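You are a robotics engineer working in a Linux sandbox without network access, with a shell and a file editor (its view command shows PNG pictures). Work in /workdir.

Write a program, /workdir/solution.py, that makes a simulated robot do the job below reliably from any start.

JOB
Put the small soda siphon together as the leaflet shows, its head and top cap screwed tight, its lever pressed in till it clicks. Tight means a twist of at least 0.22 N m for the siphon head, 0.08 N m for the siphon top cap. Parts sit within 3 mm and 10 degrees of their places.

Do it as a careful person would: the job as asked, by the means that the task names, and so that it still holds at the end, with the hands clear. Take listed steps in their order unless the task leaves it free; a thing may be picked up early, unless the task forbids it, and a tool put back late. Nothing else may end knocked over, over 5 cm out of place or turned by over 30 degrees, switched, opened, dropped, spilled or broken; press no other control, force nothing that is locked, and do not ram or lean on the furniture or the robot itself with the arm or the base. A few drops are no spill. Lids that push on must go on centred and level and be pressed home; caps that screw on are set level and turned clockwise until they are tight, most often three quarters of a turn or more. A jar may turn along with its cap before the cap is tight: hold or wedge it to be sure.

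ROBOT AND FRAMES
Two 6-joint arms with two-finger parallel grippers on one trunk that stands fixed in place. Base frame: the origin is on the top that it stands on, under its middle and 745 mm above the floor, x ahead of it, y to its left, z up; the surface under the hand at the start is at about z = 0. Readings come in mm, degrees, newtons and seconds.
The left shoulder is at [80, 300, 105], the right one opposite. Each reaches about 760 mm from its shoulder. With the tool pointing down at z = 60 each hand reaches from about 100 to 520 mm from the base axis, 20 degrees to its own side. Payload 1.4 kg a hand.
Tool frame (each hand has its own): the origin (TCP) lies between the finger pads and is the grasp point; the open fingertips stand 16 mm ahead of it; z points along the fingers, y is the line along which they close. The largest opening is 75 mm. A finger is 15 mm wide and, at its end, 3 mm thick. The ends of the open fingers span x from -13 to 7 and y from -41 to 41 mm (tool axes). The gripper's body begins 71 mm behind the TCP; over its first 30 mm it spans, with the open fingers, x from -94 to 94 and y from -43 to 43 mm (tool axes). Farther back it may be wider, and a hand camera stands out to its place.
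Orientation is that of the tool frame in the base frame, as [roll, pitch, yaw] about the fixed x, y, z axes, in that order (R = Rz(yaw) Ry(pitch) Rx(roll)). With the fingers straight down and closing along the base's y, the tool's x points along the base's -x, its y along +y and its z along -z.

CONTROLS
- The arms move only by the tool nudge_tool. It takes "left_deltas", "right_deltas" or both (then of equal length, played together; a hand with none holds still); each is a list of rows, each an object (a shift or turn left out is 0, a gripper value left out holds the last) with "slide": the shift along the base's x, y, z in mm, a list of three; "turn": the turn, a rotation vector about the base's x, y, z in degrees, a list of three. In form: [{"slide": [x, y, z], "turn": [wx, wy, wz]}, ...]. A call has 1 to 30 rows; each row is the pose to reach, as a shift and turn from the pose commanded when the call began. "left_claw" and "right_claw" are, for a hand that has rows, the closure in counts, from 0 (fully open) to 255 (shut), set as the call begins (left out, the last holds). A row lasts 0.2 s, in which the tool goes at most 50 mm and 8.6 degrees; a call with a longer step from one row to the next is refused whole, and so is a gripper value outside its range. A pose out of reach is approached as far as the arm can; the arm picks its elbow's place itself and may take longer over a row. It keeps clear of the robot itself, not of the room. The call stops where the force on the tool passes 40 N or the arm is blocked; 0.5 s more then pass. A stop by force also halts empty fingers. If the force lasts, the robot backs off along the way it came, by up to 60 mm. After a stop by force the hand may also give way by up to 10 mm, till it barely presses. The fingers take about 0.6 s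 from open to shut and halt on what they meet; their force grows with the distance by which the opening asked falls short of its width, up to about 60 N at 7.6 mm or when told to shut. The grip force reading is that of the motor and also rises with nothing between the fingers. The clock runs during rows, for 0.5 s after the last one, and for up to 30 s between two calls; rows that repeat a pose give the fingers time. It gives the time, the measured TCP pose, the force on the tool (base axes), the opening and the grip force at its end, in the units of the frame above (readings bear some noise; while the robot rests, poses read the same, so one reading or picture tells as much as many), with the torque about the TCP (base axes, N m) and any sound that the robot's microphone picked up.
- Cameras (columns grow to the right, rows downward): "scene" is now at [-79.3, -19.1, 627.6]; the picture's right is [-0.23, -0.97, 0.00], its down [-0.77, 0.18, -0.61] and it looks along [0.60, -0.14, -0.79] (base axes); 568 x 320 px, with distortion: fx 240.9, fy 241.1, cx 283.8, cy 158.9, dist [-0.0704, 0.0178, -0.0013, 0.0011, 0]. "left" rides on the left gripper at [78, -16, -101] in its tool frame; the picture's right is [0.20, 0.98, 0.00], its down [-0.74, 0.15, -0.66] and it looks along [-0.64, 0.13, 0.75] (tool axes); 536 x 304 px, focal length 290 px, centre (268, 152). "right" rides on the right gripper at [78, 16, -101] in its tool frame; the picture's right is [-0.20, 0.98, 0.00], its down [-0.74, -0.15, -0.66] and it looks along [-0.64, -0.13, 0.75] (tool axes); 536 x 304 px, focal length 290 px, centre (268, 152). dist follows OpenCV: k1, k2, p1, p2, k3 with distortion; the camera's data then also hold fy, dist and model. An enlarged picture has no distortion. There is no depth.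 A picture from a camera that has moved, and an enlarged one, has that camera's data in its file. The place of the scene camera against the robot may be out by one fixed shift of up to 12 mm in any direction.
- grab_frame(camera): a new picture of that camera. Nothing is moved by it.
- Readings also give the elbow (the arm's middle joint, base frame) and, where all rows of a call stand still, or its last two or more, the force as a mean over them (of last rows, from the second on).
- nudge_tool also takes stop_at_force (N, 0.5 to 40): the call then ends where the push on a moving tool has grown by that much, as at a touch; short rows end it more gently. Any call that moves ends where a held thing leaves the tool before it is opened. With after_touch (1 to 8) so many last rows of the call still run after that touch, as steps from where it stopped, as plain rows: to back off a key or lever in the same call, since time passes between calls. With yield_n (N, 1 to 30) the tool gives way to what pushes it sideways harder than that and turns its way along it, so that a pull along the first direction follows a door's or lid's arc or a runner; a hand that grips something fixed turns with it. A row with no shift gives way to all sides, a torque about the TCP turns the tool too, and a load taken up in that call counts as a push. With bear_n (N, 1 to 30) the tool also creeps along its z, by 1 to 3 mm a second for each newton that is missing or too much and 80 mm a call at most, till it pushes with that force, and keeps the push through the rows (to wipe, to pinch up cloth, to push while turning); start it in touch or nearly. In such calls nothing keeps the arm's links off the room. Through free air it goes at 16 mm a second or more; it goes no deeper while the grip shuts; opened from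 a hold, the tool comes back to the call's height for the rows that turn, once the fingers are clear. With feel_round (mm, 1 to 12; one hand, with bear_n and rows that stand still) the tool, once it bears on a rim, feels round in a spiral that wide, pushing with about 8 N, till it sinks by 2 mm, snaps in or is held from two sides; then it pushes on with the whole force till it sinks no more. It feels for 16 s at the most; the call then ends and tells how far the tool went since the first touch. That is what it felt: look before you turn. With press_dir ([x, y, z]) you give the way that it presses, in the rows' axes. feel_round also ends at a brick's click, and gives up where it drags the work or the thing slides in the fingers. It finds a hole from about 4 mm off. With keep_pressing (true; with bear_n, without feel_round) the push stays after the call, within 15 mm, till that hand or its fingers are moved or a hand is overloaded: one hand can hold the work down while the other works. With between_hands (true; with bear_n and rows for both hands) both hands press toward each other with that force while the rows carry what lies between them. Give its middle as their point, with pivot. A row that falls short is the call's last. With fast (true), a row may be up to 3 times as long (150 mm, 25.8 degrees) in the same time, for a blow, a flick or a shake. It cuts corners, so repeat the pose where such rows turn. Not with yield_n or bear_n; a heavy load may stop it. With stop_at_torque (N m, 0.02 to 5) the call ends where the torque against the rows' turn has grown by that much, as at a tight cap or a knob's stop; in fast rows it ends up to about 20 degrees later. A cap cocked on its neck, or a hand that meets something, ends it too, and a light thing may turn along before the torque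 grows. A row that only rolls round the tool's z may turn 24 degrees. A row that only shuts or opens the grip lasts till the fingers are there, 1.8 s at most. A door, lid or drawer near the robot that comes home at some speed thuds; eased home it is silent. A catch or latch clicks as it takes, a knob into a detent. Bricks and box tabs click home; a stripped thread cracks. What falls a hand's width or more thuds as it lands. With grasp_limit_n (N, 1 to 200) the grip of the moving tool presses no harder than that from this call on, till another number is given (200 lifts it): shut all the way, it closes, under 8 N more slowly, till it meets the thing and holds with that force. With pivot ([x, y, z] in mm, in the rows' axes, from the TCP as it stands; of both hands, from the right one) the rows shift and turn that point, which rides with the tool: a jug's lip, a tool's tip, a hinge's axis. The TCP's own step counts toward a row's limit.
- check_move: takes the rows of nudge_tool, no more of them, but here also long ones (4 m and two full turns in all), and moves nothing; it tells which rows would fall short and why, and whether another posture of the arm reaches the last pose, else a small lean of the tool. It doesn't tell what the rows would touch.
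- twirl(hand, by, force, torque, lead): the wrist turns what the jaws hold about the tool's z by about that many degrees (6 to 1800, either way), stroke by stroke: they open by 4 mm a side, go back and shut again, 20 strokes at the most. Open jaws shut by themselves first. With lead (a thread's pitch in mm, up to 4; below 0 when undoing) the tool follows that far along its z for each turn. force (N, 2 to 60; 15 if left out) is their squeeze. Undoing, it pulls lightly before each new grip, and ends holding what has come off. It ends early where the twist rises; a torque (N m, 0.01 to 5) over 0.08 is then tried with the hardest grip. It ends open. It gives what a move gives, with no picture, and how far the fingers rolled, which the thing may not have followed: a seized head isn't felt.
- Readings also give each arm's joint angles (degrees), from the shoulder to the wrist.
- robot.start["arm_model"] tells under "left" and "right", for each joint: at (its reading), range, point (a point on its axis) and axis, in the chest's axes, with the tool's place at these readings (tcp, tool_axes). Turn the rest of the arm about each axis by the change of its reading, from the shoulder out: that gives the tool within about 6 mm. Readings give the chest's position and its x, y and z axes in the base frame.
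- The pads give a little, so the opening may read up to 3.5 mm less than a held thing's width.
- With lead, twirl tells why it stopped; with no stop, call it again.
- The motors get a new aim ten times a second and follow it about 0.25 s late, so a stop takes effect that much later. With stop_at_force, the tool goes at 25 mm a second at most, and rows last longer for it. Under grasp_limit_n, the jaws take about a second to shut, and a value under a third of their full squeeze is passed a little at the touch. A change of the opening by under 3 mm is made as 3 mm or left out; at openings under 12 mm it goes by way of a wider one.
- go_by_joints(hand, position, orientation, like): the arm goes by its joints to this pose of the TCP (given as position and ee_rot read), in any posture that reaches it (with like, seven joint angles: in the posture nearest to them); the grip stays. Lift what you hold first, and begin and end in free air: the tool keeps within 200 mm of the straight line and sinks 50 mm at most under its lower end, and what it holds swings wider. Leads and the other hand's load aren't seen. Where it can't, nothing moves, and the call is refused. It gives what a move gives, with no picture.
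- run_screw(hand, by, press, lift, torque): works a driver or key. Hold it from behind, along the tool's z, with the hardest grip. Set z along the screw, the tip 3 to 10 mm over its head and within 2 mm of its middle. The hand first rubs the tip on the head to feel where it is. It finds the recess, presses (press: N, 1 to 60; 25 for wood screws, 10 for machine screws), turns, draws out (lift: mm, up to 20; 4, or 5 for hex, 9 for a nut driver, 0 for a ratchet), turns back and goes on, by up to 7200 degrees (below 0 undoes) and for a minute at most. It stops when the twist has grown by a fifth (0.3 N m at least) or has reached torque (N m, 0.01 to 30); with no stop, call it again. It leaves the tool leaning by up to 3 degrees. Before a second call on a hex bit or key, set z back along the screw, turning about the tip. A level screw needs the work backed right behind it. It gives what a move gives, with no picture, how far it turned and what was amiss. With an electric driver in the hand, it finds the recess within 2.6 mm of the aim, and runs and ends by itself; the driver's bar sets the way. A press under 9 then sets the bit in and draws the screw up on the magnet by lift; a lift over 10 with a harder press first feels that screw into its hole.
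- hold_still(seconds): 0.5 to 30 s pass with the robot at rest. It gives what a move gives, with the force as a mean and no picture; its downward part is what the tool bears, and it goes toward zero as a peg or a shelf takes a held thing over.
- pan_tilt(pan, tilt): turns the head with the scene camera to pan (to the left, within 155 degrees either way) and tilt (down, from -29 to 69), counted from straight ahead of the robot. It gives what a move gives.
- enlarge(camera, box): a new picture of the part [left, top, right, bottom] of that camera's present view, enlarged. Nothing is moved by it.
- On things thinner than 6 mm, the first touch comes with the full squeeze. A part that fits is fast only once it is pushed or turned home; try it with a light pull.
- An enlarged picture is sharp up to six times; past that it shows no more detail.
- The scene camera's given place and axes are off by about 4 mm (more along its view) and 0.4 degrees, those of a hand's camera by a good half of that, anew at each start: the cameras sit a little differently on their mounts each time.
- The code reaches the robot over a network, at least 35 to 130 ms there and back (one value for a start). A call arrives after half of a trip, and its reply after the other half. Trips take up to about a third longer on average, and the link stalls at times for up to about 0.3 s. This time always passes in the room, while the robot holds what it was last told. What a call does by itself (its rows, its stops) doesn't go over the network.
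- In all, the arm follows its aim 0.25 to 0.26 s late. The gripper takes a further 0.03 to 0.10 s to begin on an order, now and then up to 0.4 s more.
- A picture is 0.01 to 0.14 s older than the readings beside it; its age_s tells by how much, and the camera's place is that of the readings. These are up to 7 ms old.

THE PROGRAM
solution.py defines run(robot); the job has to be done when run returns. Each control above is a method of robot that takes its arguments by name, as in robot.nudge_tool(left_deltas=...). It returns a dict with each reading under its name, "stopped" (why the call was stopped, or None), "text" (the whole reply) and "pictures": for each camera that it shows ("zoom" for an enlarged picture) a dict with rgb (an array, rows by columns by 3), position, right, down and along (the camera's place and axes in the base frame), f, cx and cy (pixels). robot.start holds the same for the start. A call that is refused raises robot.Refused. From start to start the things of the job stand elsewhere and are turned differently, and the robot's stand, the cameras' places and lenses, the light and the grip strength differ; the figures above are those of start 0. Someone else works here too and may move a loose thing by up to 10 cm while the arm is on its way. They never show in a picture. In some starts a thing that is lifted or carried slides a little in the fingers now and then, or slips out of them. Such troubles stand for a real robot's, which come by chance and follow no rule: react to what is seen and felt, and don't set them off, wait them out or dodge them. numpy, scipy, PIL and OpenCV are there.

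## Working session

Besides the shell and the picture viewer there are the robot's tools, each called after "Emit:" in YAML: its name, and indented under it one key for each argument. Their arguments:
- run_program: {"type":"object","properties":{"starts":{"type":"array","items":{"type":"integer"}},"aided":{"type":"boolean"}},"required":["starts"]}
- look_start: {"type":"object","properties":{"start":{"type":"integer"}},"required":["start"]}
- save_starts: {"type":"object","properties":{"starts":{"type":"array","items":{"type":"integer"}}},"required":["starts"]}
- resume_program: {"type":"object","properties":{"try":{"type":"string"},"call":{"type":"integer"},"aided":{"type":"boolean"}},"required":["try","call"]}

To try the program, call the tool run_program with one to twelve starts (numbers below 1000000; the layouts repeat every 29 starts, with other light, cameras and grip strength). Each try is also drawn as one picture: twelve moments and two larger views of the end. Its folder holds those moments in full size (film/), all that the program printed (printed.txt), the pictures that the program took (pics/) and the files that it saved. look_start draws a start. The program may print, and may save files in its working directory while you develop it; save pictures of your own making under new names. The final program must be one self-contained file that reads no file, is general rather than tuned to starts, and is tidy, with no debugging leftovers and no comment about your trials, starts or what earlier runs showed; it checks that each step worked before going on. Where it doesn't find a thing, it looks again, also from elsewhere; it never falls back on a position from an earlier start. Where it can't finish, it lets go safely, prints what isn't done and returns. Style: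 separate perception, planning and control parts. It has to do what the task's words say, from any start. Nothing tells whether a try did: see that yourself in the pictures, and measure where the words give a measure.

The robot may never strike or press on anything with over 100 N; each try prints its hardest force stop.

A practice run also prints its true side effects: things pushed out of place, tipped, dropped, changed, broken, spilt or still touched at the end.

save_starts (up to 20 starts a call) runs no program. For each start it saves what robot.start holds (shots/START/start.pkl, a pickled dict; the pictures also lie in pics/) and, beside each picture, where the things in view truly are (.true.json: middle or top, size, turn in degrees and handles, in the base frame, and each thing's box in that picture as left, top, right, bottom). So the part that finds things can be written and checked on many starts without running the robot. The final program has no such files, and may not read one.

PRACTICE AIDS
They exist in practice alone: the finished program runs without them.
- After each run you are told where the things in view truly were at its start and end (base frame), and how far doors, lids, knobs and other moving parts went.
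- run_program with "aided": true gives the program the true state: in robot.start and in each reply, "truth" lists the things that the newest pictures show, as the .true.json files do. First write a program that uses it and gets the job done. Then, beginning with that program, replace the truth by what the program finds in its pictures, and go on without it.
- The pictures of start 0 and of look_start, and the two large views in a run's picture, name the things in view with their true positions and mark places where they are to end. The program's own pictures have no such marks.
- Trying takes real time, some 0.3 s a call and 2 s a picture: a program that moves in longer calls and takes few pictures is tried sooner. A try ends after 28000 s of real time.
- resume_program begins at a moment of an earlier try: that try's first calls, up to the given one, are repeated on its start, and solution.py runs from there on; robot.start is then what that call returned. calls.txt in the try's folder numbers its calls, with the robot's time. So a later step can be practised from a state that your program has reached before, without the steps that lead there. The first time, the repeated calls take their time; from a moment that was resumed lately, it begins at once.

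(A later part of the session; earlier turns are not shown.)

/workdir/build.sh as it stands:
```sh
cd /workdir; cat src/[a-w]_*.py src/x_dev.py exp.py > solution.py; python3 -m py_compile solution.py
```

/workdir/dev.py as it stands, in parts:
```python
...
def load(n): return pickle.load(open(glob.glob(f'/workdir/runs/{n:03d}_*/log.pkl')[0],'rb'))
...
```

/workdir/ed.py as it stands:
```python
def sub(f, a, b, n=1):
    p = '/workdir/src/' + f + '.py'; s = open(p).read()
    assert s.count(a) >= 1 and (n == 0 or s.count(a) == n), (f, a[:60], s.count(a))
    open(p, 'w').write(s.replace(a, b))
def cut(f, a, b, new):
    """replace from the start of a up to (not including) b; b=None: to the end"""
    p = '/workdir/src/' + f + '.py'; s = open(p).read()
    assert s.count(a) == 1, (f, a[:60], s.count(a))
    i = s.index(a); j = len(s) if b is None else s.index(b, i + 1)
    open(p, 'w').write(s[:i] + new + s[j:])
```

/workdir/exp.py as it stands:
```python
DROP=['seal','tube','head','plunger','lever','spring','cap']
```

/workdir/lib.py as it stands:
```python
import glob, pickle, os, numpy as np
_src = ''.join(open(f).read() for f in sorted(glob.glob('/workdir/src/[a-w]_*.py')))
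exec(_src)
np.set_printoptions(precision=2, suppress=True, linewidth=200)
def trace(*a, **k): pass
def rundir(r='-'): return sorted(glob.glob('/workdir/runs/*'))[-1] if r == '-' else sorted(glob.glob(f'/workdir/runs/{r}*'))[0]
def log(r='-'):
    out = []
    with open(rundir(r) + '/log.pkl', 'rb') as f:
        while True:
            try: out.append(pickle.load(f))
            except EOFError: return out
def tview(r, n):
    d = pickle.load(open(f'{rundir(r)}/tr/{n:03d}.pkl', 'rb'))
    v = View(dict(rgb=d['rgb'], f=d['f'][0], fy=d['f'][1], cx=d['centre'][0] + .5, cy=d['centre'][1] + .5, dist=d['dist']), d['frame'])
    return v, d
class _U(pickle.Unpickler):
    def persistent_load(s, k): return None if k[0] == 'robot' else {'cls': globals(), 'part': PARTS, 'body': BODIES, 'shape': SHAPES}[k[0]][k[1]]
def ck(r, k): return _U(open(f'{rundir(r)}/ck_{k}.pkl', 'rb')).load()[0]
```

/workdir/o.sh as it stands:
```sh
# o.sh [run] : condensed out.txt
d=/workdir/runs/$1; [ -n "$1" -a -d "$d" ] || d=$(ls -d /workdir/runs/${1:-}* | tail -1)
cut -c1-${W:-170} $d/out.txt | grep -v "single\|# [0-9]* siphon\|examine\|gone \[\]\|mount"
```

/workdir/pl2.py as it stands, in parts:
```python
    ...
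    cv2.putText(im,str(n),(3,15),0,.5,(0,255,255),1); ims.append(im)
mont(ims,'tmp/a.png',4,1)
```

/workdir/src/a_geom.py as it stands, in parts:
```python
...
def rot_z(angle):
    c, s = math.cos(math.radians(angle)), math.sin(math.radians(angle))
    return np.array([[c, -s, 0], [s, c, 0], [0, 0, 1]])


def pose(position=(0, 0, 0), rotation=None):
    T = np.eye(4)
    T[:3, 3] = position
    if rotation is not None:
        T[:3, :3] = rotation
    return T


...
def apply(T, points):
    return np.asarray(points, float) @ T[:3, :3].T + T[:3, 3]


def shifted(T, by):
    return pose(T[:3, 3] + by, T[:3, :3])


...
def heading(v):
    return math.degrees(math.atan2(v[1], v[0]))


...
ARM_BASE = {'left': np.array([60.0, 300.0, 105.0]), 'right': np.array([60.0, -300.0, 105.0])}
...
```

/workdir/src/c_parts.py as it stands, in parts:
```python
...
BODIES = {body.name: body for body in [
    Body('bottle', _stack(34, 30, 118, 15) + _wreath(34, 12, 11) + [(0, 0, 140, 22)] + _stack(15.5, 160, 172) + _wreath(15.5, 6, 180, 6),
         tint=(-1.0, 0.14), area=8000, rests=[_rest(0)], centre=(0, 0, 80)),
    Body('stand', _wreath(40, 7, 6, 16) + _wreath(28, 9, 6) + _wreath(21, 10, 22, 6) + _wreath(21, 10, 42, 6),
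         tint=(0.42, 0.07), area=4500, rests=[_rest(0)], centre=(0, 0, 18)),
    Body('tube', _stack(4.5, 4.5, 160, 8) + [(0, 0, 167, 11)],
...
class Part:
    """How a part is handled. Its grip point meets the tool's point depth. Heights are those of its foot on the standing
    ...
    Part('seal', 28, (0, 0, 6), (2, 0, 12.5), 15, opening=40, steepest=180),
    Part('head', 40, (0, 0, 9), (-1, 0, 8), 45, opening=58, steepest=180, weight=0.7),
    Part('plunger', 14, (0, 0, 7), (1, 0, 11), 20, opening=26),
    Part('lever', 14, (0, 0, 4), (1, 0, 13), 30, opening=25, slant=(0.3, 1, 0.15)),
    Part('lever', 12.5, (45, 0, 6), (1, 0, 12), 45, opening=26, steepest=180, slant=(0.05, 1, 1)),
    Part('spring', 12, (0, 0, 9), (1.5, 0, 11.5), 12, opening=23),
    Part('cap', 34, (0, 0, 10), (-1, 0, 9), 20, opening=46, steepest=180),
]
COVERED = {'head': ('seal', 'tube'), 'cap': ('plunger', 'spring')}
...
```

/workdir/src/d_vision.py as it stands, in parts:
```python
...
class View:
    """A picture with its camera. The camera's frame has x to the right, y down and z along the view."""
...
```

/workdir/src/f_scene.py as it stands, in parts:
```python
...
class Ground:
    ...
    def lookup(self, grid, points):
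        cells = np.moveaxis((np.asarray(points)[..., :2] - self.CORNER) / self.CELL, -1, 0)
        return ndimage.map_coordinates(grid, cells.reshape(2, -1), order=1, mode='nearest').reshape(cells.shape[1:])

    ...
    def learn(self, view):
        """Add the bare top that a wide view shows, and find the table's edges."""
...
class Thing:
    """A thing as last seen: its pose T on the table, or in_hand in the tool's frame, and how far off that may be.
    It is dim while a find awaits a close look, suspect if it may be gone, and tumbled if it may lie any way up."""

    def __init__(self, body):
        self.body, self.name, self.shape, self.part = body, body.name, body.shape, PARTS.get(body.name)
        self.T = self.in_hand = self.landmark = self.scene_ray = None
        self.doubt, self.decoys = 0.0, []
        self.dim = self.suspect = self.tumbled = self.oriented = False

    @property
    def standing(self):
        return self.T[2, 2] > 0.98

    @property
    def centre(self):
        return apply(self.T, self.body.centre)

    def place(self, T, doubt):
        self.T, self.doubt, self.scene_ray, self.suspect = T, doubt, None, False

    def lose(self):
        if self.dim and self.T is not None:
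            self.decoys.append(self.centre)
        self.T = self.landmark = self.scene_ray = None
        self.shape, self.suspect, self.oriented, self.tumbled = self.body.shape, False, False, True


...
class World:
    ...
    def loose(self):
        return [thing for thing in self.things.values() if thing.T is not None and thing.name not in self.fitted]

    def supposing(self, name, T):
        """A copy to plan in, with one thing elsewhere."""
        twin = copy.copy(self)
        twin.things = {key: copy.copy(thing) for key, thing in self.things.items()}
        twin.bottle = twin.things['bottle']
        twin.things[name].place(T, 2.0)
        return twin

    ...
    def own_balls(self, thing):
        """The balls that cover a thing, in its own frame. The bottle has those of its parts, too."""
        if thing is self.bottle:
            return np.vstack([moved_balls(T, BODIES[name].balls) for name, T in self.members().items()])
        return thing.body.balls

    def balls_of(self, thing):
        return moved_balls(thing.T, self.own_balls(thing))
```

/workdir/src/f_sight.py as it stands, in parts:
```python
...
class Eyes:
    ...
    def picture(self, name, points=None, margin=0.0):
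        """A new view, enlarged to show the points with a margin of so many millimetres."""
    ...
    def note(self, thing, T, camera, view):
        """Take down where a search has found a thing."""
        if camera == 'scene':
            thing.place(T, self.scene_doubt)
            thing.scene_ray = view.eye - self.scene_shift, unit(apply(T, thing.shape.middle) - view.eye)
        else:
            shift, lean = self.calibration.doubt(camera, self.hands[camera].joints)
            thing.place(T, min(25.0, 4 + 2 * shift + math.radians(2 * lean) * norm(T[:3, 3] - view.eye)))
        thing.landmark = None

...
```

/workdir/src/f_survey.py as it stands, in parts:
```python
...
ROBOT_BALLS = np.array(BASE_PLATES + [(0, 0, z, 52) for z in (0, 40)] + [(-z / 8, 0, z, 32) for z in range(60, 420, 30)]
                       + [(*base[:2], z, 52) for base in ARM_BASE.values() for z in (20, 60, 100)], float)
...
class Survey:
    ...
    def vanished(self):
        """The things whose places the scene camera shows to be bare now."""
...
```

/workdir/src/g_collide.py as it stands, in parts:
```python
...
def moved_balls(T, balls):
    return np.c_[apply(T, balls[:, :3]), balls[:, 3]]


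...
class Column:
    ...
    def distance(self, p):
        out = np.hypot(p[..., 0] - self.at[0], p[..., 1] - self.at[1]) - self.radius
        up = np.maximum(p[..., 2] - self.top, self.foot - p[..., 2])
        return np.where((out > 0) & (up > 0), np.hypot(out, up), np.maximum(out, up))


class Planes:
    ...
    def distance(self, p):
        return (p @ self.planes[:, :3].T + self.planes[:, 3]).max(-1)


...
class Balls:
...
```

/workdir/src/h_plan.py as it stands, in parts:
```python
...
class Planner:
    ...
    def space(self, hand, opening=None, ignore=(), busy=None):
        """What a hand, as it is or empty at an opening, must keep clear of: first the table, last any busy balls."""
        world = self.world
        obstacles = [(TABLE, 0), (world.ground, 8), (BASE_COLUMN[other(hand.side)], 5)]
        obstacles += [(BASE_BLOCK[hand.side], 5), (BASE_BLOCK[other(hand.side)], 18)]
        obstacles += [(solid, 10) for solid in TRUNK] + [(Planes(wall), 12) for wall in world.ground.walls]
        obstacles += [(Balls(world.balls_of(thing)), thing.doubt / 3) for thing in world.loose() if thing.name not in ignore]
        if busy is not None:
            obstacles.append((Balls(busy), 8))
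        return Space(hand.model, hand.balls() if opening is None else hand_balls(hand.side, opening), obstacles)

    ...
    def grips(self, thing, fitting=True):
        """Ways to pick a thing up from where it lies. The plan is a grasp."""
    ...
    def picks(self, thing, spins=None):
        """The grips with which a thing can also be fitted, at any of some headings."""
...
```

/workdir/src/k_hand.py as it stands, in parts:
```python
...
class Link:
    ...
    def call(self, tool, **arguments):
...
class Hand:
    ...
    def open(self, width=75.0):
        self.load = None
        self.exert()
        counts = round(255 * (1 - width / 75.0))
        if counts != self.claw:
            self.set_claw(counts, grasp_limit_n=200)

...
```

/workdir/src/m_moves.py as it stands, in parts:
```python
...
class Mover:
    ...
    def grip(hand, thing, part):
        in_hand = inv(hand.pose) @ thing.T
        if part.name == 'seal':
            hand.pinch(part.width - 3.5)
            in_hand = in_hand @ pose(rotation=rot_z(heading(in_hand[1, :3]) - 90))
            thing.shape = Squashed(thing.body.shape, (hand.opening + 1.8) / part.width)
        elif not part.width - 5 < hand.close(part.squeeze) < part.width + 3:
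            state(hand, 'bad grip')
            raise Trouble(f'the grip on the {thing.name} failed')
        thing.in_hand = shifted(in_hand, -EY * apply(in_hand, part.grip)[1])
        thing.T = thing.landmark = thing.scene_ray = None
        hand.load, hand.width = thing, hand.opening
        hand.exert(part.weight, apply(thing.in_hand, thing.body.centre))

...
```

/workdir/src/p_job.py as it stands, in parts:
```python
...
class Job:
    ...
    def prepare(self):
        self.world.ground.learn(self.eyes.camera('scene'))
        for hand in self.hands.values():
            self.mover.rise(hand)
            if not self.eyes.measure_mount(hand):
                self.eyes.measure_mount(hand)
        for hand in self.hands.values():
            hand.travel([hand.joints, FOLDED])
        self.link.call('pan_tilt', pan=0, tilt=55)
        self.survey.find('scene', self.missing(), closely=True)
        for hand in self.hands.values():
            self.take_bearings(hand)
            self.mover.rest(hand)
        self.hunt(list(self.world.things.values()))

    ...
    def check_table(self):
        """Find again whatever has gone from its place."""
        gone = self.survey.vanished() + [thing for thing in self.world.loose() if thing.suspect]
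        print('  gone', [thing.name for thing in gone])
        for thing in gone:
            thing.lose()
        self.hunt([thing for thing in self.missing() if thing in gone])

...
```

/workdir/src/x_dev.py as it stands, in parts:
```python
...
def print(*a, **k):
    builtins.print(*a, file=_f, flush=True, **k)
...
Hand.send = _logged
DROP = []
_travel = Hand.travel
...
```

```bash
cd /workdir && cat > g1.py <<'E'
from lib import *
import sys
r=sys.argv[1]
m=ck(r,1); g=m.world.ground
print(g.walls)
im=cv2.resize(cv2.imread(rundir(r)+'/pics/010_scene.png'),None,fx=2,fy=2,interpolation=cv2.INTER_CUBIC)
mp=np.dstack([g.bare*120+g.top*60,(g.room>0)*120,(g.room<=0)*150]).astype(np.uint8)[::-1,::-1]
mp=cv2.resize(mp,None,fx=640/290,fy=640/290,interpolation=cv2.INTER_NEAREST)
def px(p): return (int((370-1-(p[1]+900)/5)*640/290),int((290-1-(p[0]+300)/5)*640/290))
for t in m.world.loose(): cv2.circle(mp,px(t.centre),5,(255,255,255),-1); cv2.putText(mp,t.name,px(t.centre),0,0.4,(255,255,255))
for b in ARM_BASE.values(): cv2.circle(mp,px(b),20,(0,0,0),2)
cv2.imwrite('tmp/a.png',np.hstack([im,mp[:640]]))
E
python3 g1.py 059_start17
```

```text
[array([ -0.71,   0.7 ,  -0.  , 522.04])]
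```

View /workdir/tmp/a.png

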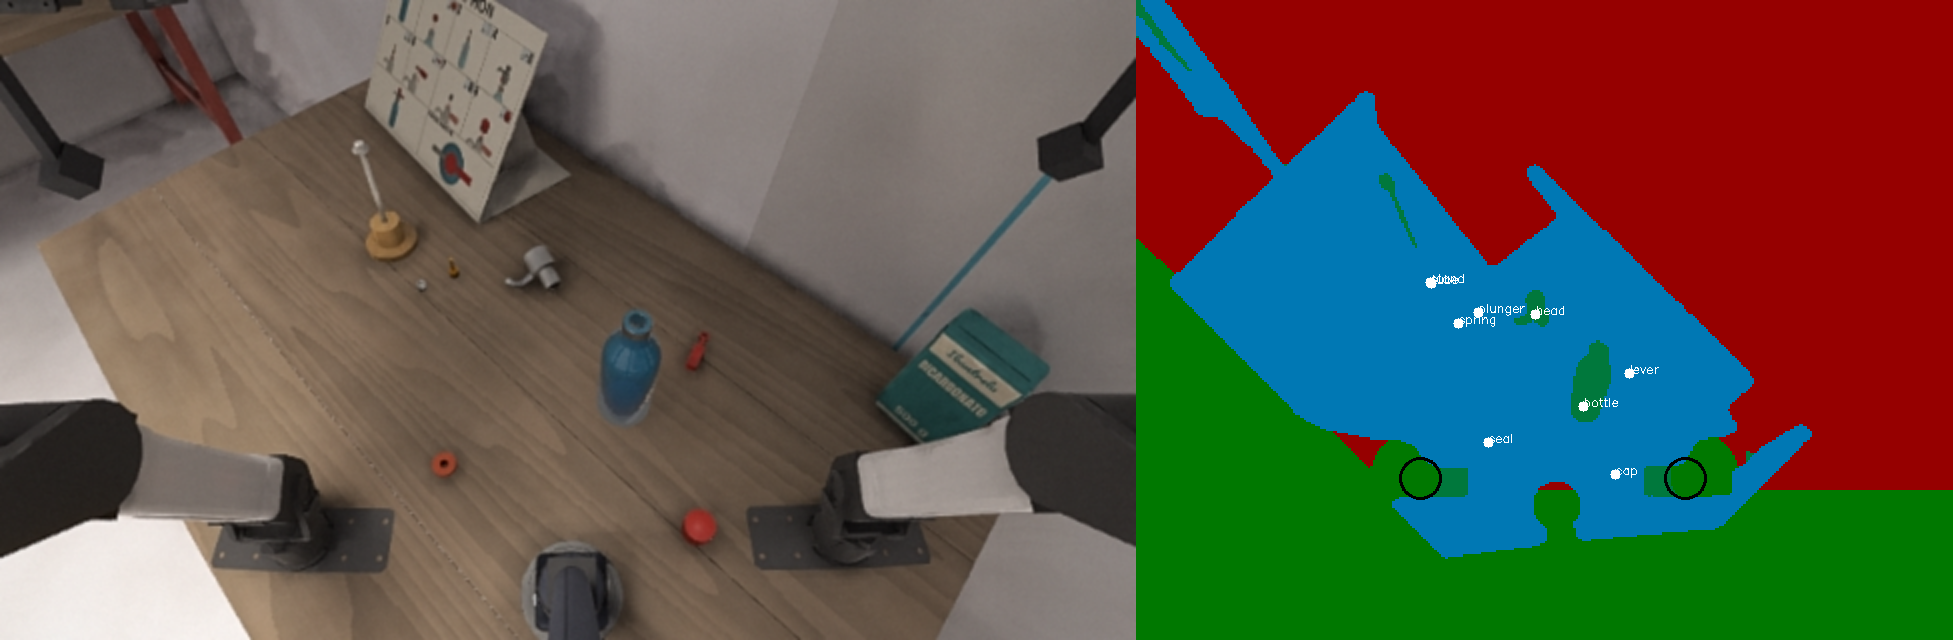

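```bash
cd /workdir && cat > g2.py <<'E'
from lib import *
import sys, json
from PIL import Image
r=sys.argv[1]
m=ck(r,1); g=m.world.ground
for f in sorted(glob.glob(rundir(r)+'/pics/*_scene.png')):
    d=json.load(open(f[:-3]+'json')); d['rgb']=np.array(Image.open(f).convert('RGB'))
    g.learn(View(d)); print(os.path.basename(f), g.walls, g.bare.sum(), g.distance(np.array([[280,-430,100.]])))
E
python3 g2.py 059_start17; grep -v "single\|# [0-9]* siphon" runs/059_start17/out.txt | cut -c1-130 | sed -n '/STEP 2/,$p' | head -60
```

```text
000_scene.png [array([ -0.71,   0.7 ,  -0.  , 522.04])] 29574 [18.03]
010_scene.png [array([ -0.71,   0.7 ,  -0.  , 522.04])] 29574 [18.03]
044_scene.png [] 78639 [21.21]
045_scene.png [] 78921 [21.21]
069_scene.png [] 80835 [303.73]
070_scene.png [] 80842 [303.73]
099_scene.png [] 80842 [303.73]
100_scene.png [] 80842 [303.73]
105_scene.png [] 80842 [303.73]
167_scene.png [] 80842 [303.73]
168_scene.png [] 80842 [303.73]
177_scene.png [] 80842 [303.73]
178_scene.png [] 80842 [303.73]
183_scene.png [] 80842 [303.73]
202_scene.png [] 80842 [303.73]
203_scene.png [] 80842 [303.73]
210_scene.png [] 80842 [303.73]
===== STEP 2 put the seal in place: call 29 clock 42.0 real 25 cpu 7
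  # 16 sight seal 0.90 n172 [141.24 152.4    3.06] axis [ 0.78 -1.56]
approach seal right 54 merit 44 lean 26 [ 75.78  35.22  80.75  47.64 -23.34 -57.33]
  # 17 sight seal 0.05 n238 [127.11 145.84  15.73] axis [-0.12  0.35]
Trouble: the seal is not where it was
  gone ['seal']
  # 18 examine seal c0.89 0.81 n96 [109.47  94.4   -0.01] axis [-0.19 -0.27]
  # 19 examine seal c1.00 0.86 n221 [109.46  98.82   0.31] axis [0.09 0.14]
  # 20 sight seal 0.88 n128 [109.45  98.72   0.46] axis [0.15 0.05]
  # 21 sight seal 0.86 n206 [109.19  99.05  -0.18] axis [0.04 0.28]
approach seal right 39 merit 46 lean 26 [ 80.84  17.74 107.98  27.75 -11.32 -22.71]
  # 22 sight seal 0.87 n231 [109.87  99.76   0.97] axis [-0.01 -0.16]
  # 23 sight seal 0.87 n247 [107.41  98.64  -0.39] axis [-0.12 -0.03]
at grasp t68.7 right p [110.78  94.45  21.83] lag [1.2  1.07 2.41] E [ 0.13  0.16 -1.02  0.01] F [-1.  -1.1  2.6] M [-0.08  0.   -
lifted t72.5 right p [109.81  92.94  40.81] lag [ 0.05 -1.34 -5.29] E [ 0.15 -1.15  2.25 -0.01] F [-1.6 -4.2 -4.6] M [0.09 0.01 0.
  # 24 inspect seal 0.65 n195 [108.24  99.85  17.64] axis [ 0.77 -0.16]
   in hand change [-0.41 -0.86  0.17] [-2.67 -0.46  2.74]
  gone ['head', 'spring']
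  # 25 examine head c0.27 0.31 n178 [662.41 199.27  26.32] axis [54.62 11.05]
  # 26 examine spring c0.65 0.25 n108 [ 482.26 -668.37    5.99] axis [44.73 35.81]
  # 27 examine spring c0.63 0.26 n104 [ 476.76 -662.1     5.93] axis [45.23 35.17]
  # 28 examine spring c0.33 0.23 n95 [ 556.81 -730.81    5.97] axis [-45.59 -34.71]
  # 29 examine spring c0.54 0.30 n99 [659.4  222.23   6.14] axis [ 25.65 -51.23]
  # 30 examine head c0.10 0.44 n250 [530.27 639.14  68.88] axis [-1.53 -1.68]
  # 31 examine head c0.61 0.46 n288 [349.38 573.45  55.  ] axis [-2.84 -3.18]
  # 32 examine spring c0.46 0.10 n105 [-2.39 62.87  6.03] axis [-40.2  -40.82]
  # 33 sight head 0.05 n157 [417.54 588.84  59.19] axis [-0.21  0.38]
DROPPING seal [370.16 -95.22 359.77]
  SOUND 76 thud, thud, thud
Trouble: dropped on purpose: seal
  # 34 inspect seal 0.04 n256 [ 360.5  -105.14  364.2 ] axis [-22.8  -15.96]
  # 35 inspect seal 0.06 n158 [ 333.87 -126.4   381.08] axis [-37.84 -31.36]
  gone []
  # 36 examine seal c0.38 0.28 n66 [643.34 184.98  14.11] axis [ 43.19 -37.65]
  # 37 examine seal c0.11 0.20 n71 [658.77 179.14   0.12] axis [0.02 0.09]
  # 38 examine seal c1.00 0.39 n54 [  47.01 -163.11    0.28] axis [0.52 0.01]
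  # 39 examine seal c0.00 0.31 n82 [  55.08 -152.55   -0.02] axis [0.09 0.04]
  # 40 sight seal 0.20 n124 [  61.38 -141.52   -6.53] axis [ 2.14 -0.08]
  # 41 examine seal c0.00 0.12 n164 [654.18  70.39   0.17] axis [ 0.56 -0.03]
  # 42 examine seal c0.00 0.50 n47 [  56.81 -168.17    0.16] axis [-0.03  0.33]
  # 43 examine seal c0.00 0.17 n121 [688.69 143.07   0.  ] axis [-0.42  0.44]
  # 44 examine seal c0.64 0.26 n131 [669.54 194.2   13.72] axis [56.71  8.18]
  # 45 examine seal c0.44 0.34 n224 [ 287.61 -161.55   13.52] axis [-31.33 -47.92]
Trouble: the right hand fell short of its goal
  gone []
  # 46 examine seal c0.14 0.28 n66 [644.35 185.88  14.17] axis [ 38.01 -42.87]
Trouble: the right hand fell short of its goal
  gone []
  # 47 examine seal c0.11 0.19 n71 [658.05 179.05   0.1 ] axis [-0.08 -0.23]
  # 48 examine seal c0.26 0.25 n72 [643.82 170.4   13.99] axis [-46.02  34.13]
  # 49 examine seal c0.50 0.37 n57 [  46.29 -163.11    0.24] axis [ 0.51 -0.05]
  # 50 examine seal c0.00 0.32 n87 [ 265.49 -148.66   13.68] axis [-57.23  -2.65]
  # 51 examine seal c0.15 0.14 n168 [646.71  80.74   0.26] axis [-0.65  0.67]
  # 52 examine seal c0.68 0.35 n84 [ 777.51 -292.88   11.09] axis [-0.35  0.73]
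Trouble: there is no way to grip the seal
  gone ['seal', 'seal']
  # 53 examine seal c0.11 0.20 n71 [658.05 179.06   0.11] axis [-0.05 -0.18]
  # 54 examine seal c0.00 0.12 n165 [649.96  75.63   0.28] axis [-0.88  1.13]
  # 55 examine seal c0.11 0.21 n71 [658.3  179.06   0.09] axis [ 0.13 -0.03]
  # 56 examine seal c1.00 0.40 n55 [  46.63 -163.72    0.25] axis [0.55 0.09]
```

```bash
cd /workdir && cat > e1.py <<'E'
from ed import *
sub('f_survey', """        if camera == 'scene':
            self.ground.learn(view)
""", "")
sub('p_job', """        self.link.call('pan_tilt', pan=0, tilt=55)
""", """        self.link.call('pan_tilt', pan=0, tilt=55)
        self.world.ground.learn(self.eyes.picture('scene'))
""")
sub('p_job', """        gone = self.survey.vanished() + [thing for thing in self.world.loose() if thing.suspect]
""", """        vanished = self.survey.vanished()
        gone = [thing for thing in self.world.loose() if thing.suspect or thing in vanished]
""")
E
python3 e1.py; W=150 sh o.sh 059_start18 | tail -22;  W=150 sh o.sh 059_start0 | tail -22; ls runs/059_start18 runs/059_start0
```

```text
  # 57 seated seal 0.82 n191 [400.02  62.46 179.24] axis [-0.28  0.39]
seated seal (array([-0.29, -0.13,  0.24]), array([-0.28,  0.39]))
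===== STEP 3 put the tube in place: call 182 clock 215.0 real 131 cpu 40
  # 58 sight tube 0.78 n146 [395.3  284.19  11.03] axis [0.   0.01]
approach tube left 22 merit 46 lean 70 [-15.93 -30.95 139.4    4.83 -29.41 -13.31]
  # 59 sight tube 0.70 n106 [395.67 284.17   8.2 ] axis [-0.    0.03]
  # 60 sight tube 0.68 n128 [396.02 283.13   8.29] axis [-0.    0.06]
at grasp t229.6 left p [387.6  282.56 178.09] lag [-1.14  0.69 -0.58] E [ 0.66  0.34 -0.2  -0.03] F [-3.3 -1.1 -3.5] M [ 0.04 -0.12  0.04] w 43.9 0.0 
lifted t234.4 left p [385.64 283.41 236.98] lag [-2.02  0.53 -1.28] E [ 0.89  0.07 -0.34  0.01] F [-1.7  0.7 -2.9] M [ 0.02 -0.05 -0.06] w 20.4 25.9 N
  # 61 inspect tube 0.82 n112 [395.43 284.22  68.2 ] axis [0.47 0.31]
   in hand change [ 0.07  0.4  -0.21] [-1.94  0.28  2.34]
DROPPING tube [406.46  76.46 212.88]
  SOUND 204 thud
Trouble: dropped on purpose: tube
  # 64 sight stand 0.29 n362 [398.74 282.34  -2.78] axis [-1.14  1.11]
  # 67 sight tube 0.67 n120 [242.67 223.06   7.92] axis [ 43.33 -37.48]
Trouble: there is no way to grip the tube
Trouble: there is no way to grip the tube
Trouble: there is no way to grip the tube
Trouble: there is no way to grip the tube
Trouble: there is no way to grip the tube
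Not done: put the tube in place; put the head in place; screw the head tight; put the plunger in place; put the lever in place; put the spring in plac
===== STEP 9 put the cap in place: call 858 clock 1091.3 real 732 cpu 122
  # 224 sight cap 0.74 n179 [221.53 -15.84  -1.06] axis [-0.56 -0.4 ]
approach cap left 42 merit 46 lean 38 [-62.1    0.29 133.47   9.27  -1.92  -4.09]
  # 225 sight cap 0.73 n213 [220.99 -15.68  -0.46] axis [-0.13  0.08]
  # 226 sight cap 0.67 n227 [221.12 -15.55  -0.67] axis [-0.16 -0.11]
at grasp t1105.2 left p [217.83 -10.7   25.21] lag [-1.25  0.27  0.35] E [ 0.24 -0.05 -0.51 -0.08] F [ 0.9 -2.4  0.1] M [0.06 0.02 0.  ] w 50.0 0.0 No
lifted t1109.5 left p [216.62  -8.63  46.51] lag [-1.67  1.8  -3.66] E [-0.34  0.91  1.72 -0.03] F [ 1.6  0.1 -2.1] M [ 0.    0.02 -0.04] w 32.4 18.7 
  # 227 inspect cap 0.70 n177 [219.2  -13.1   21.16] axis [ 0.13 -0.46]
   in hand change [-0.04 -0.04  0.03] [-0.19  0.04  0.27]
DROPPING cap [324.11 -26.51 268.96]
  SOUND 876 thud
Trouble: dropped on purpose: cap
Trouble: there is no way to grip the cap
  gone ['cap']
Trouble: there is no way to grip the cap
  gone ['cap']
Trouble: there is no way to grip the cap
  gone ['cap']
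Trouble: there is no way to grip the cap
  gone ['cap']
Trouble: there is no way to grip the cap
Not done: put the cap in place; screw the cap tight; take the hands clear
runs/059_start0:
calls.txt
ck_1.pkl
ck_2.pkl
ck_3.pkl
ck_4.pkl
ck_5.pkl
ck_6.pkl
ck_7.pkl
ck_8.pkl
ck_9.pkl
film
film.png
log.pkl
out.txt
pics
printed.txt
solution.py
tr

runs/059_start18:
calls.txt
ck_1.pkl
ck_2.pkl
ck_3.pkl
film
film.png
log.pkl
out.txt
pics
printed.txt
solution.py
tr
```

```bash
cd /workdir && ls -d runs/05[2-3]* | tr '\n' ' '; cat > cov.py <<'E'
from lib import *
import sys, time
STEP=dict(seal=2,tube=3,head=4,plunger=6,lever=7,spring=8,cap=9)
rng=np.random.default_rng(1)
names=sys.argv[1].split(','); N=int(sys.argv[2]); runs=sys.argv[3:]
for name in names:
    for k,rest in enumerate(BODIES[name].rests):
        if name=='tube' and k==0: continue
        tally=collections.Counter(); bad=[]; t0=time.time()
        for r in runs:
            m=ck(r,STEP[name]); w=m.world; P=m.planner; th=w.things[name]
            for i in range(N):
                while True:
                    p=P.site+np.append(rng.normal(size=2)*130,0)
                    T=pose(rotation=rot_z(rng.uniform(0,360)))@rest
                    if BODIES[name].round: T=T@pose(rotation=rot_z(rng.uniform(0,360)))
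                    T=shifted(T,(p-apply(T,th.body.centre))*(1,1,0))
                    b=moved_balls(T,th.body.balls)
                    others=Balls(np.vstack([ROBOT_BALLS]+[w.balls_of(o) for o in w.loose() if o is not th]))
                    if (others.distance(b[:,:3])-b[:,3]).min()>0 and (w.ground.lookup(w.ground.inset,b[:,:3])-b[:,3]).min()>0: break
                th.place(T,1.0)
                if P.picks(th): tally['pick']+=1
                elif not P.grips(th,fitting=False): tally['none']+=1; bad.append((r[9:],p[:2].round(),round(heading(T[:3,2])),round(float((others.distance(b[:,:3])-b[:,3]).min())),round(float(w.ground.lookup(w.ground.room,p)))))
                else: tally['shift']+=1
        print(name,k,dict(tally),f'{time.time()-t0:.0f}s',*bad[:6],flush=True)
E
(python3 cov.py seal,tube,head 8 053_start0 053_start2 053_start9 053_start14 > tmp/c1.txt 2>&1 &  python3 cov.py plunger,lever,spring,cap 8 053_start0 053_start2 053_start9 053_start14 > tmp/c2.txt 2>&1; wait); cat tmp/c1.txt tmp/c2.txt | cut -c1-400
```

```text
runs/052_start1 runs/052_start10 runs/052_start11 runs/052_start12 runs/052_start3 runs/052_start4 runs/052_start5 runs/052_start6 runs/052_start8 runs/052_start9 runs/053_start1 runs/053_start12 runs/053_start13 runs/053_start14 runs/053_start15 runs/053_start16 runs/053_start3 runs/053_start5 runs/053_start7 runs/053_start9 Traceback (most recent call last):
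  File "/workdir/cov.py", line 11, in <module>
    m=ck(r,STEP[name]); w=m.world; P=m.planner; th=w.things[name]
  File "/workdir/lib.py", line 19, in ck
    def ck(r, k): return _U(open(f'{rundir(r)}/ck_{k}.pkl', 'rb')).load()[0]
                                    ~~~~~~^^^
  File "/workdir/lib.py", line 6, in rundir
    def rundir(r='-'): return sorted(glob.glob('/workdir/runs/*'))[-1] if r == '-' else sorted(glob.glob(f'/workdir/runs/{r}*'))[0]
                                                                                        ~~~~~~~~~~~~~~~~~~~~~~~~~~~~~~~~~~~~~~~~^^^
IndexError: list index out of range
Traceback (most recent call last):
  File "/workdir/cov.py", line 11, in <module>
    m=ck(r,STEP[name]); w=m.world; P=m.planner; th=w.things[name]
  File "/workdir/lib.py", line 19, in ck
    def ck(r, k): return _U(open(f'{rundir(r)}/ck_{k}.pkl', 'rb')).load()[0]
                                    ~~~~~~^^^
  File "/workdir/lib.py", line 6, in rundir
    def rundir(r='-'): return sorted(glob.glob('/workdir/runs/*'))[-1] if r == '-' else sorted(glob.glob(f'/workdir/runs/{r}*'))[0]
                                                                                        ~~~~~~~~~~~~~~~~~~~~~~~~~~~~~~~~~~~~~~~~^^^
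IndexError: list index out of range
```

```bash
cd /workdir && cat > cov.sh <<'E'
R="053_start3 053_start9 053_start14 053_start16"
(OMP_NUM_THREADS=1 python3 cov.py $1 ${3:-8} $R > tmp/c1.txt 2>&1 &  OMP_NUM_THREADS=1 python3 cov.py $2 ${3:-8} $R > tmp/c2.txt 2>&1; wait); cat tmp/c1.txt tmp/c2.txt | sed 's/array//g;s/053_//g' | cut -c1-300
E
sh cov.sh seal,tube,head plunger,lever,spring,cap
```

```text
seal 0 {'pick': 29, 'shift': 2, 'none': 1} 8s ('16', ([ 410., -283.]), 0, 155, 28)
seal 1 {'shift': 5, 'pick': 25, 'none': 2} 7s ('16', ([ 394., -298.]), 21, 170, 30) ('16', ([521.,  67.]), 46, 98, 12)
seal 2 {'shift': 31, 'none': 1} 10s ('16', ([ 433., -251.]), 147, 126, 33)
tube 1 {'pick': 17, 'none': 13, 'shift': 2} 4s ('3', ([375., 216.]), -77, 16, 75) ('3', ([290., 229.]), -48, 2, 160) ('3', ([484.,  34.]), -23, 43, 121) ('9', ([ 558., -145.]), 1, 137, 172) ('9', ([278., 185.]), 157, 13, 227) ('9', ([222., -33.]), 88, 6, 163)
head 0 {'shift': 9, 'pick': 23} 6s
head 1 {'pick': 22, 'shift': 10} 5s
head 2 {'pick': 26, 'shift': 5, 'none': 1} 7s ('16', ([ 464., -153.]), -77, 34, 84)
head 3 {'shift': 7, 'pick': 24, 'none': 1} 6s ('14', ([453., -57.]), -34, 10, 95)
head 4 {'pick': 31, 'none': 1} 6s ('14', ([ 572., -106.]), 0, 110, 45)
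head 5 {'shift': 32} 8s
plunger 0 {'pick': 30, 'shift': 2} 7s
plunger 1 {'pick': 20, 'none': 4, 'shift': 8} 5s ('3', ([ 289., -101.]), 90, 45, 288) ('3', ([ 223., -100.]), 63, 30, 267) ('14', ([291.,   3.]), -136, 7, 220) ('16', ([ 385., -292.]), 21, 173, 41)
plunger 2 {'shift': 28, 'none': 4} 6s ('3', ([338., 263.]), -12, 91, 116) ('9', ([245.,  19.]), -14, 1, 186) ('14', ([391.,  16.]), 35, 14, 119) ('14', ([409.,  36.]), -79, 33, 101)
lever 0 {'none': 3, 'shift': 11, 'pick': 18} 3s ('3', ([ -18., -185.]), 0, 16, 253) ('14', ([421.,  -5.]), 0, 1, 92) ('16', ([ 492., -119.]), 0, 45, 88)
lever 1 {'shift': 24, 'none': 8} 1s ('14', ([ 408., -120.]), 27, 21, 153) ('14', ([590., 158.]), 141, 48, 31) ('16', ([449., -45.]), -10, 13, 138) ('16', ([515.,  -6.]), -72, 75, 64) ('16', ([ 408., -248.]), 144, 113, 53) ('16', ([ 432., -159.]), -31, 39, 102)
lever 2 {'shift': 26, 'none': 6} 1s ('3', ([ 41., 114.]), 4, 41, 276) ('9', ([ 123., -192.]), -10, 5, 165) ('9', ([271., -24.]), -124, 18, 211) ('14', ([468.,  32.]), 88, 61, 42) ('16', ([ 458., -168.]), 41, 40, 77) ('16', ([ 345., -145.]), 78, 33, 170)
lever 3 {'shift': 27, 'none': 5} 1s ('3', ([ 85., -35.]), 0, 5, 335) ('14', ([ 445., -128.]), 116, 48, 124) ('14', ([338., -96.]), 170, 16, 208) ('16', ([ 345., -107.]), 99, 10, 200) ('16', ([ 387., -123.]), -159, 1, 160)
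spring 0 {'pick': 29, 'shift': 2, 'none': 1} 6s ('16', ([425., -56.]), 0, 3, 163)
spring 1 {'pick': 21, 'shift': 9, 'none': 2} 5s ('14', ([531., -94.]), 58, 126, 68) ('14', ([515., -42.]), 136, 102, 41)
cap 0 {'pick': 28, 'shift': 3, 'none': 1} 6s ('14', ([ 539., -158.]), 0, 150, 37)
cap 1 {'pick': 22, 'shift': 8, 'none': 2} 5s ('14', ([422., -61.]), 110, 2, 120) ('16', ([ 460., -217.]), -171, 92, 41)
cap 2 {'shift': 29, 'none': 3} 10s ('14', ([420., -73.]), -95, 4, 129) ('16', ([ 385., -312.]), -31, 174, 31) ('16', ([ 583., -106.]), -98, 135, 35)
```

```bash
cd /workdir && cat > e1.py <<'E'
from ed import *
sub('c_parts', """    Part('head', 40, (0, 0, 9)""", """    *[Part('tube', 8, (0, 0, z), (1, 0, 11), 30, opening=24, steepest=180) for z in (60, 105, 150)],
    Part('head', 40, (0, 0, 9)""")
sub('c_parts', """    Part('lever', 12.5, (45, 0, 6), (1, 0, 12), 45, opening=26, steepest=180, slant=(0.05, 1, 1)),
""", """    Part('lever', 12.5, (45, 0, 6), (1, 0, 12), 45, opening=26, steepest=180, slant=(0.05, 1, 1)),
    Part('lever', 5, (11, 0, 2.5), (1, 0, 13), 30, opening=20, steepest=180, slant=(0.05, 1, 1)),
    Part('lever', 59, (26, 0, 3), (1, 0, 13), 20, opening=75, steepest=180, slant=(1, 0.05, 0.15)),
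""")
sub('c_parts', """    Part('plunger', 14, (0, 0, 7), (1, 0, 11), 20, opening=26),
""", """    Part('plunger', 14, (0, 0, 7), (1, 0, 11), 20, opening=26, steepest=180),
""")
sub('c_parts', """    Part('spring', 12, (0, 0, 9), (1.5, 0, 11.5), 12, opening=23),
""", """    Part('spring', 12, (0, 0, 9), (1.5, 0, 11.5), 12, opening=23, steepest=180),
""")
sub('f_scene', """    It is dim while a find awaits a close look, suspect if it may be gone, and tumbled if it may lie any way up.\"\"\"""",
"""    It is dim while a find awaits a close look, suspect if it may be gone, and tumbled if it may lie any way up.
    While it is lost, the arms still keep clear of its former pose.\"\"\"""")
sub('f_scene', "self.T = self.in_hand = self.landmark = self.scene_ray = None", "self.T = self.former = self.in_hand = self.landmark = self.scene_ray = None")
sub('f_scene', "self.T, self.doubt, self.scene_ray, self.suspect = T, doubt, None, False", "self.T, self.doubt, self.former, self.scene_ray, self.suspect = T, doubt, None, None, False")
sub('f_scene', """            self.decoys.append(self.centre)
""", """            self.decoys.append(self.centre)
        else:
            self.former = self.T
""")
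sub('f_scene', """    def supposing(""", """    def obstacles(self, ignore=()):
        \"\"\"The balls of each thing on the table, lost ones too, with a margin for the doubt about its place.\"\"\"
        poses = [(thing, thing.former if thing.T is None else thing.T) for thing in self.things.values() if thing.name not in ignore]
        return [(moved_balls(T, self.own_balls(thing)), thing.doubt / 3) for thing, T in poses if T is not None]

    def supposing(""")
sub('h_plan', "obstacles += [(Balls(world.balls_of(thing)), thing.doubt / 3) for thing in world.loose() if thing.name not in ignore]",
 "obstacles += [(Balls(balls), margin) for balls, margin in world.obstacles(ignore)]")
sub('f_scene', "thing.T = thing.landmark = thing.scene_ray = None\n        spin", "thing.T = thing.former = thing.landmark = thing.scene_ray = None\n        spin")
E
python3 e1.py; echo "Thing.former = None" >> lib.py; sed -i 's/^DROP = \[\]/DROP = []; Thing.former = None/' src/x_dev.py; sh cov.sh tube,plunger lever,spring
```

```text
tube 1 {'shift': 14, 'pick': 18} 8s
plunger 0 {'pick': 26, 'none': 4, 'shift': 2} 8s ('3', ([10., 68.]), 0, 10, 331) ('9', ([296.,  79.]), 0, 0, 249) ('16', ([544.,  17.]), 0, 139, 27) ('16', ([ 356., -100.]), 0, 1, 197)
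plunger 1 {'shift': 7, 'pick': 23, 'none': 2} 5s ('14', ([ 446., -248.]), 119, 163, 36) ('16', ([536., -14.]), 108, 118, 52)
plunger 2 {'shift': 29, 'none': 3} 6s ('3', ([224.,  27.]), -5, 4, 253) ('9', ([  47., -166.]), -104, 8, 116) ('14', ([474.,  -3.]), -125, 56, 43)
lever 0 {'pick': 20, 'shift': 12} 3s
lever 1 {'shift': 29, 'none': 3} 2s ('14', ([530.,  80.]), 172, 44, 18) ('16', ([ 489., -121.]), 48, 44, 88) ('16', ([ 458., -228.]), -15, 105, 35)
lever 2 {'shift': 28, 'none': 4} 2s ('3', ([94., -4.]), 95, 6, 363) ('14', ([552., -55.]), 17, 132, 24) ('16', ([474., -83.]), 71, 14, 126) ('16', ([500., -25.]), -60, 58, 86)
lever 3 {'shift': 26, 'none': 6} 2s ('14', ([507.,  68.]), -105, 45, 28) ('14', ([488., -29.]), 94, 77, 51) ('14', ([411., -90.]), 170, 7, 148) ('14', ([ 563., -111.]), 37, 149, 54) ('14', ([447., -39.]), -102, 32, 86) ('16', ([472., -58.]), 7, 15, 129)
spring 0 {'pick': 28, 'none': 2, 'shift': 2} 6s ('9', ([520., 195.]), 0, 99, 15) ('14', ([354.,  -7.]), 0, 6, 159)
spring 1 {'pick': 19, 'shift': 7, 'none': 6} 6s ('3', ([-40.,  48.]), 161, 2, 373) ('14', ([479.,  72.]), -136, 67, 52) ('14', ([ 406., -123.]), -65, 43, 153) ('14', ([494.,  26.]), -72, 104, 16) ('16', ([556., -48.]), -10, 120, 58) ('16', ([ 425., -279.]), 96, 151, 19)
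```

```bash
cd /workdir && : > exp.py && sh build.sh && cp -r src bak/src_060
```

```text
(no output)
```

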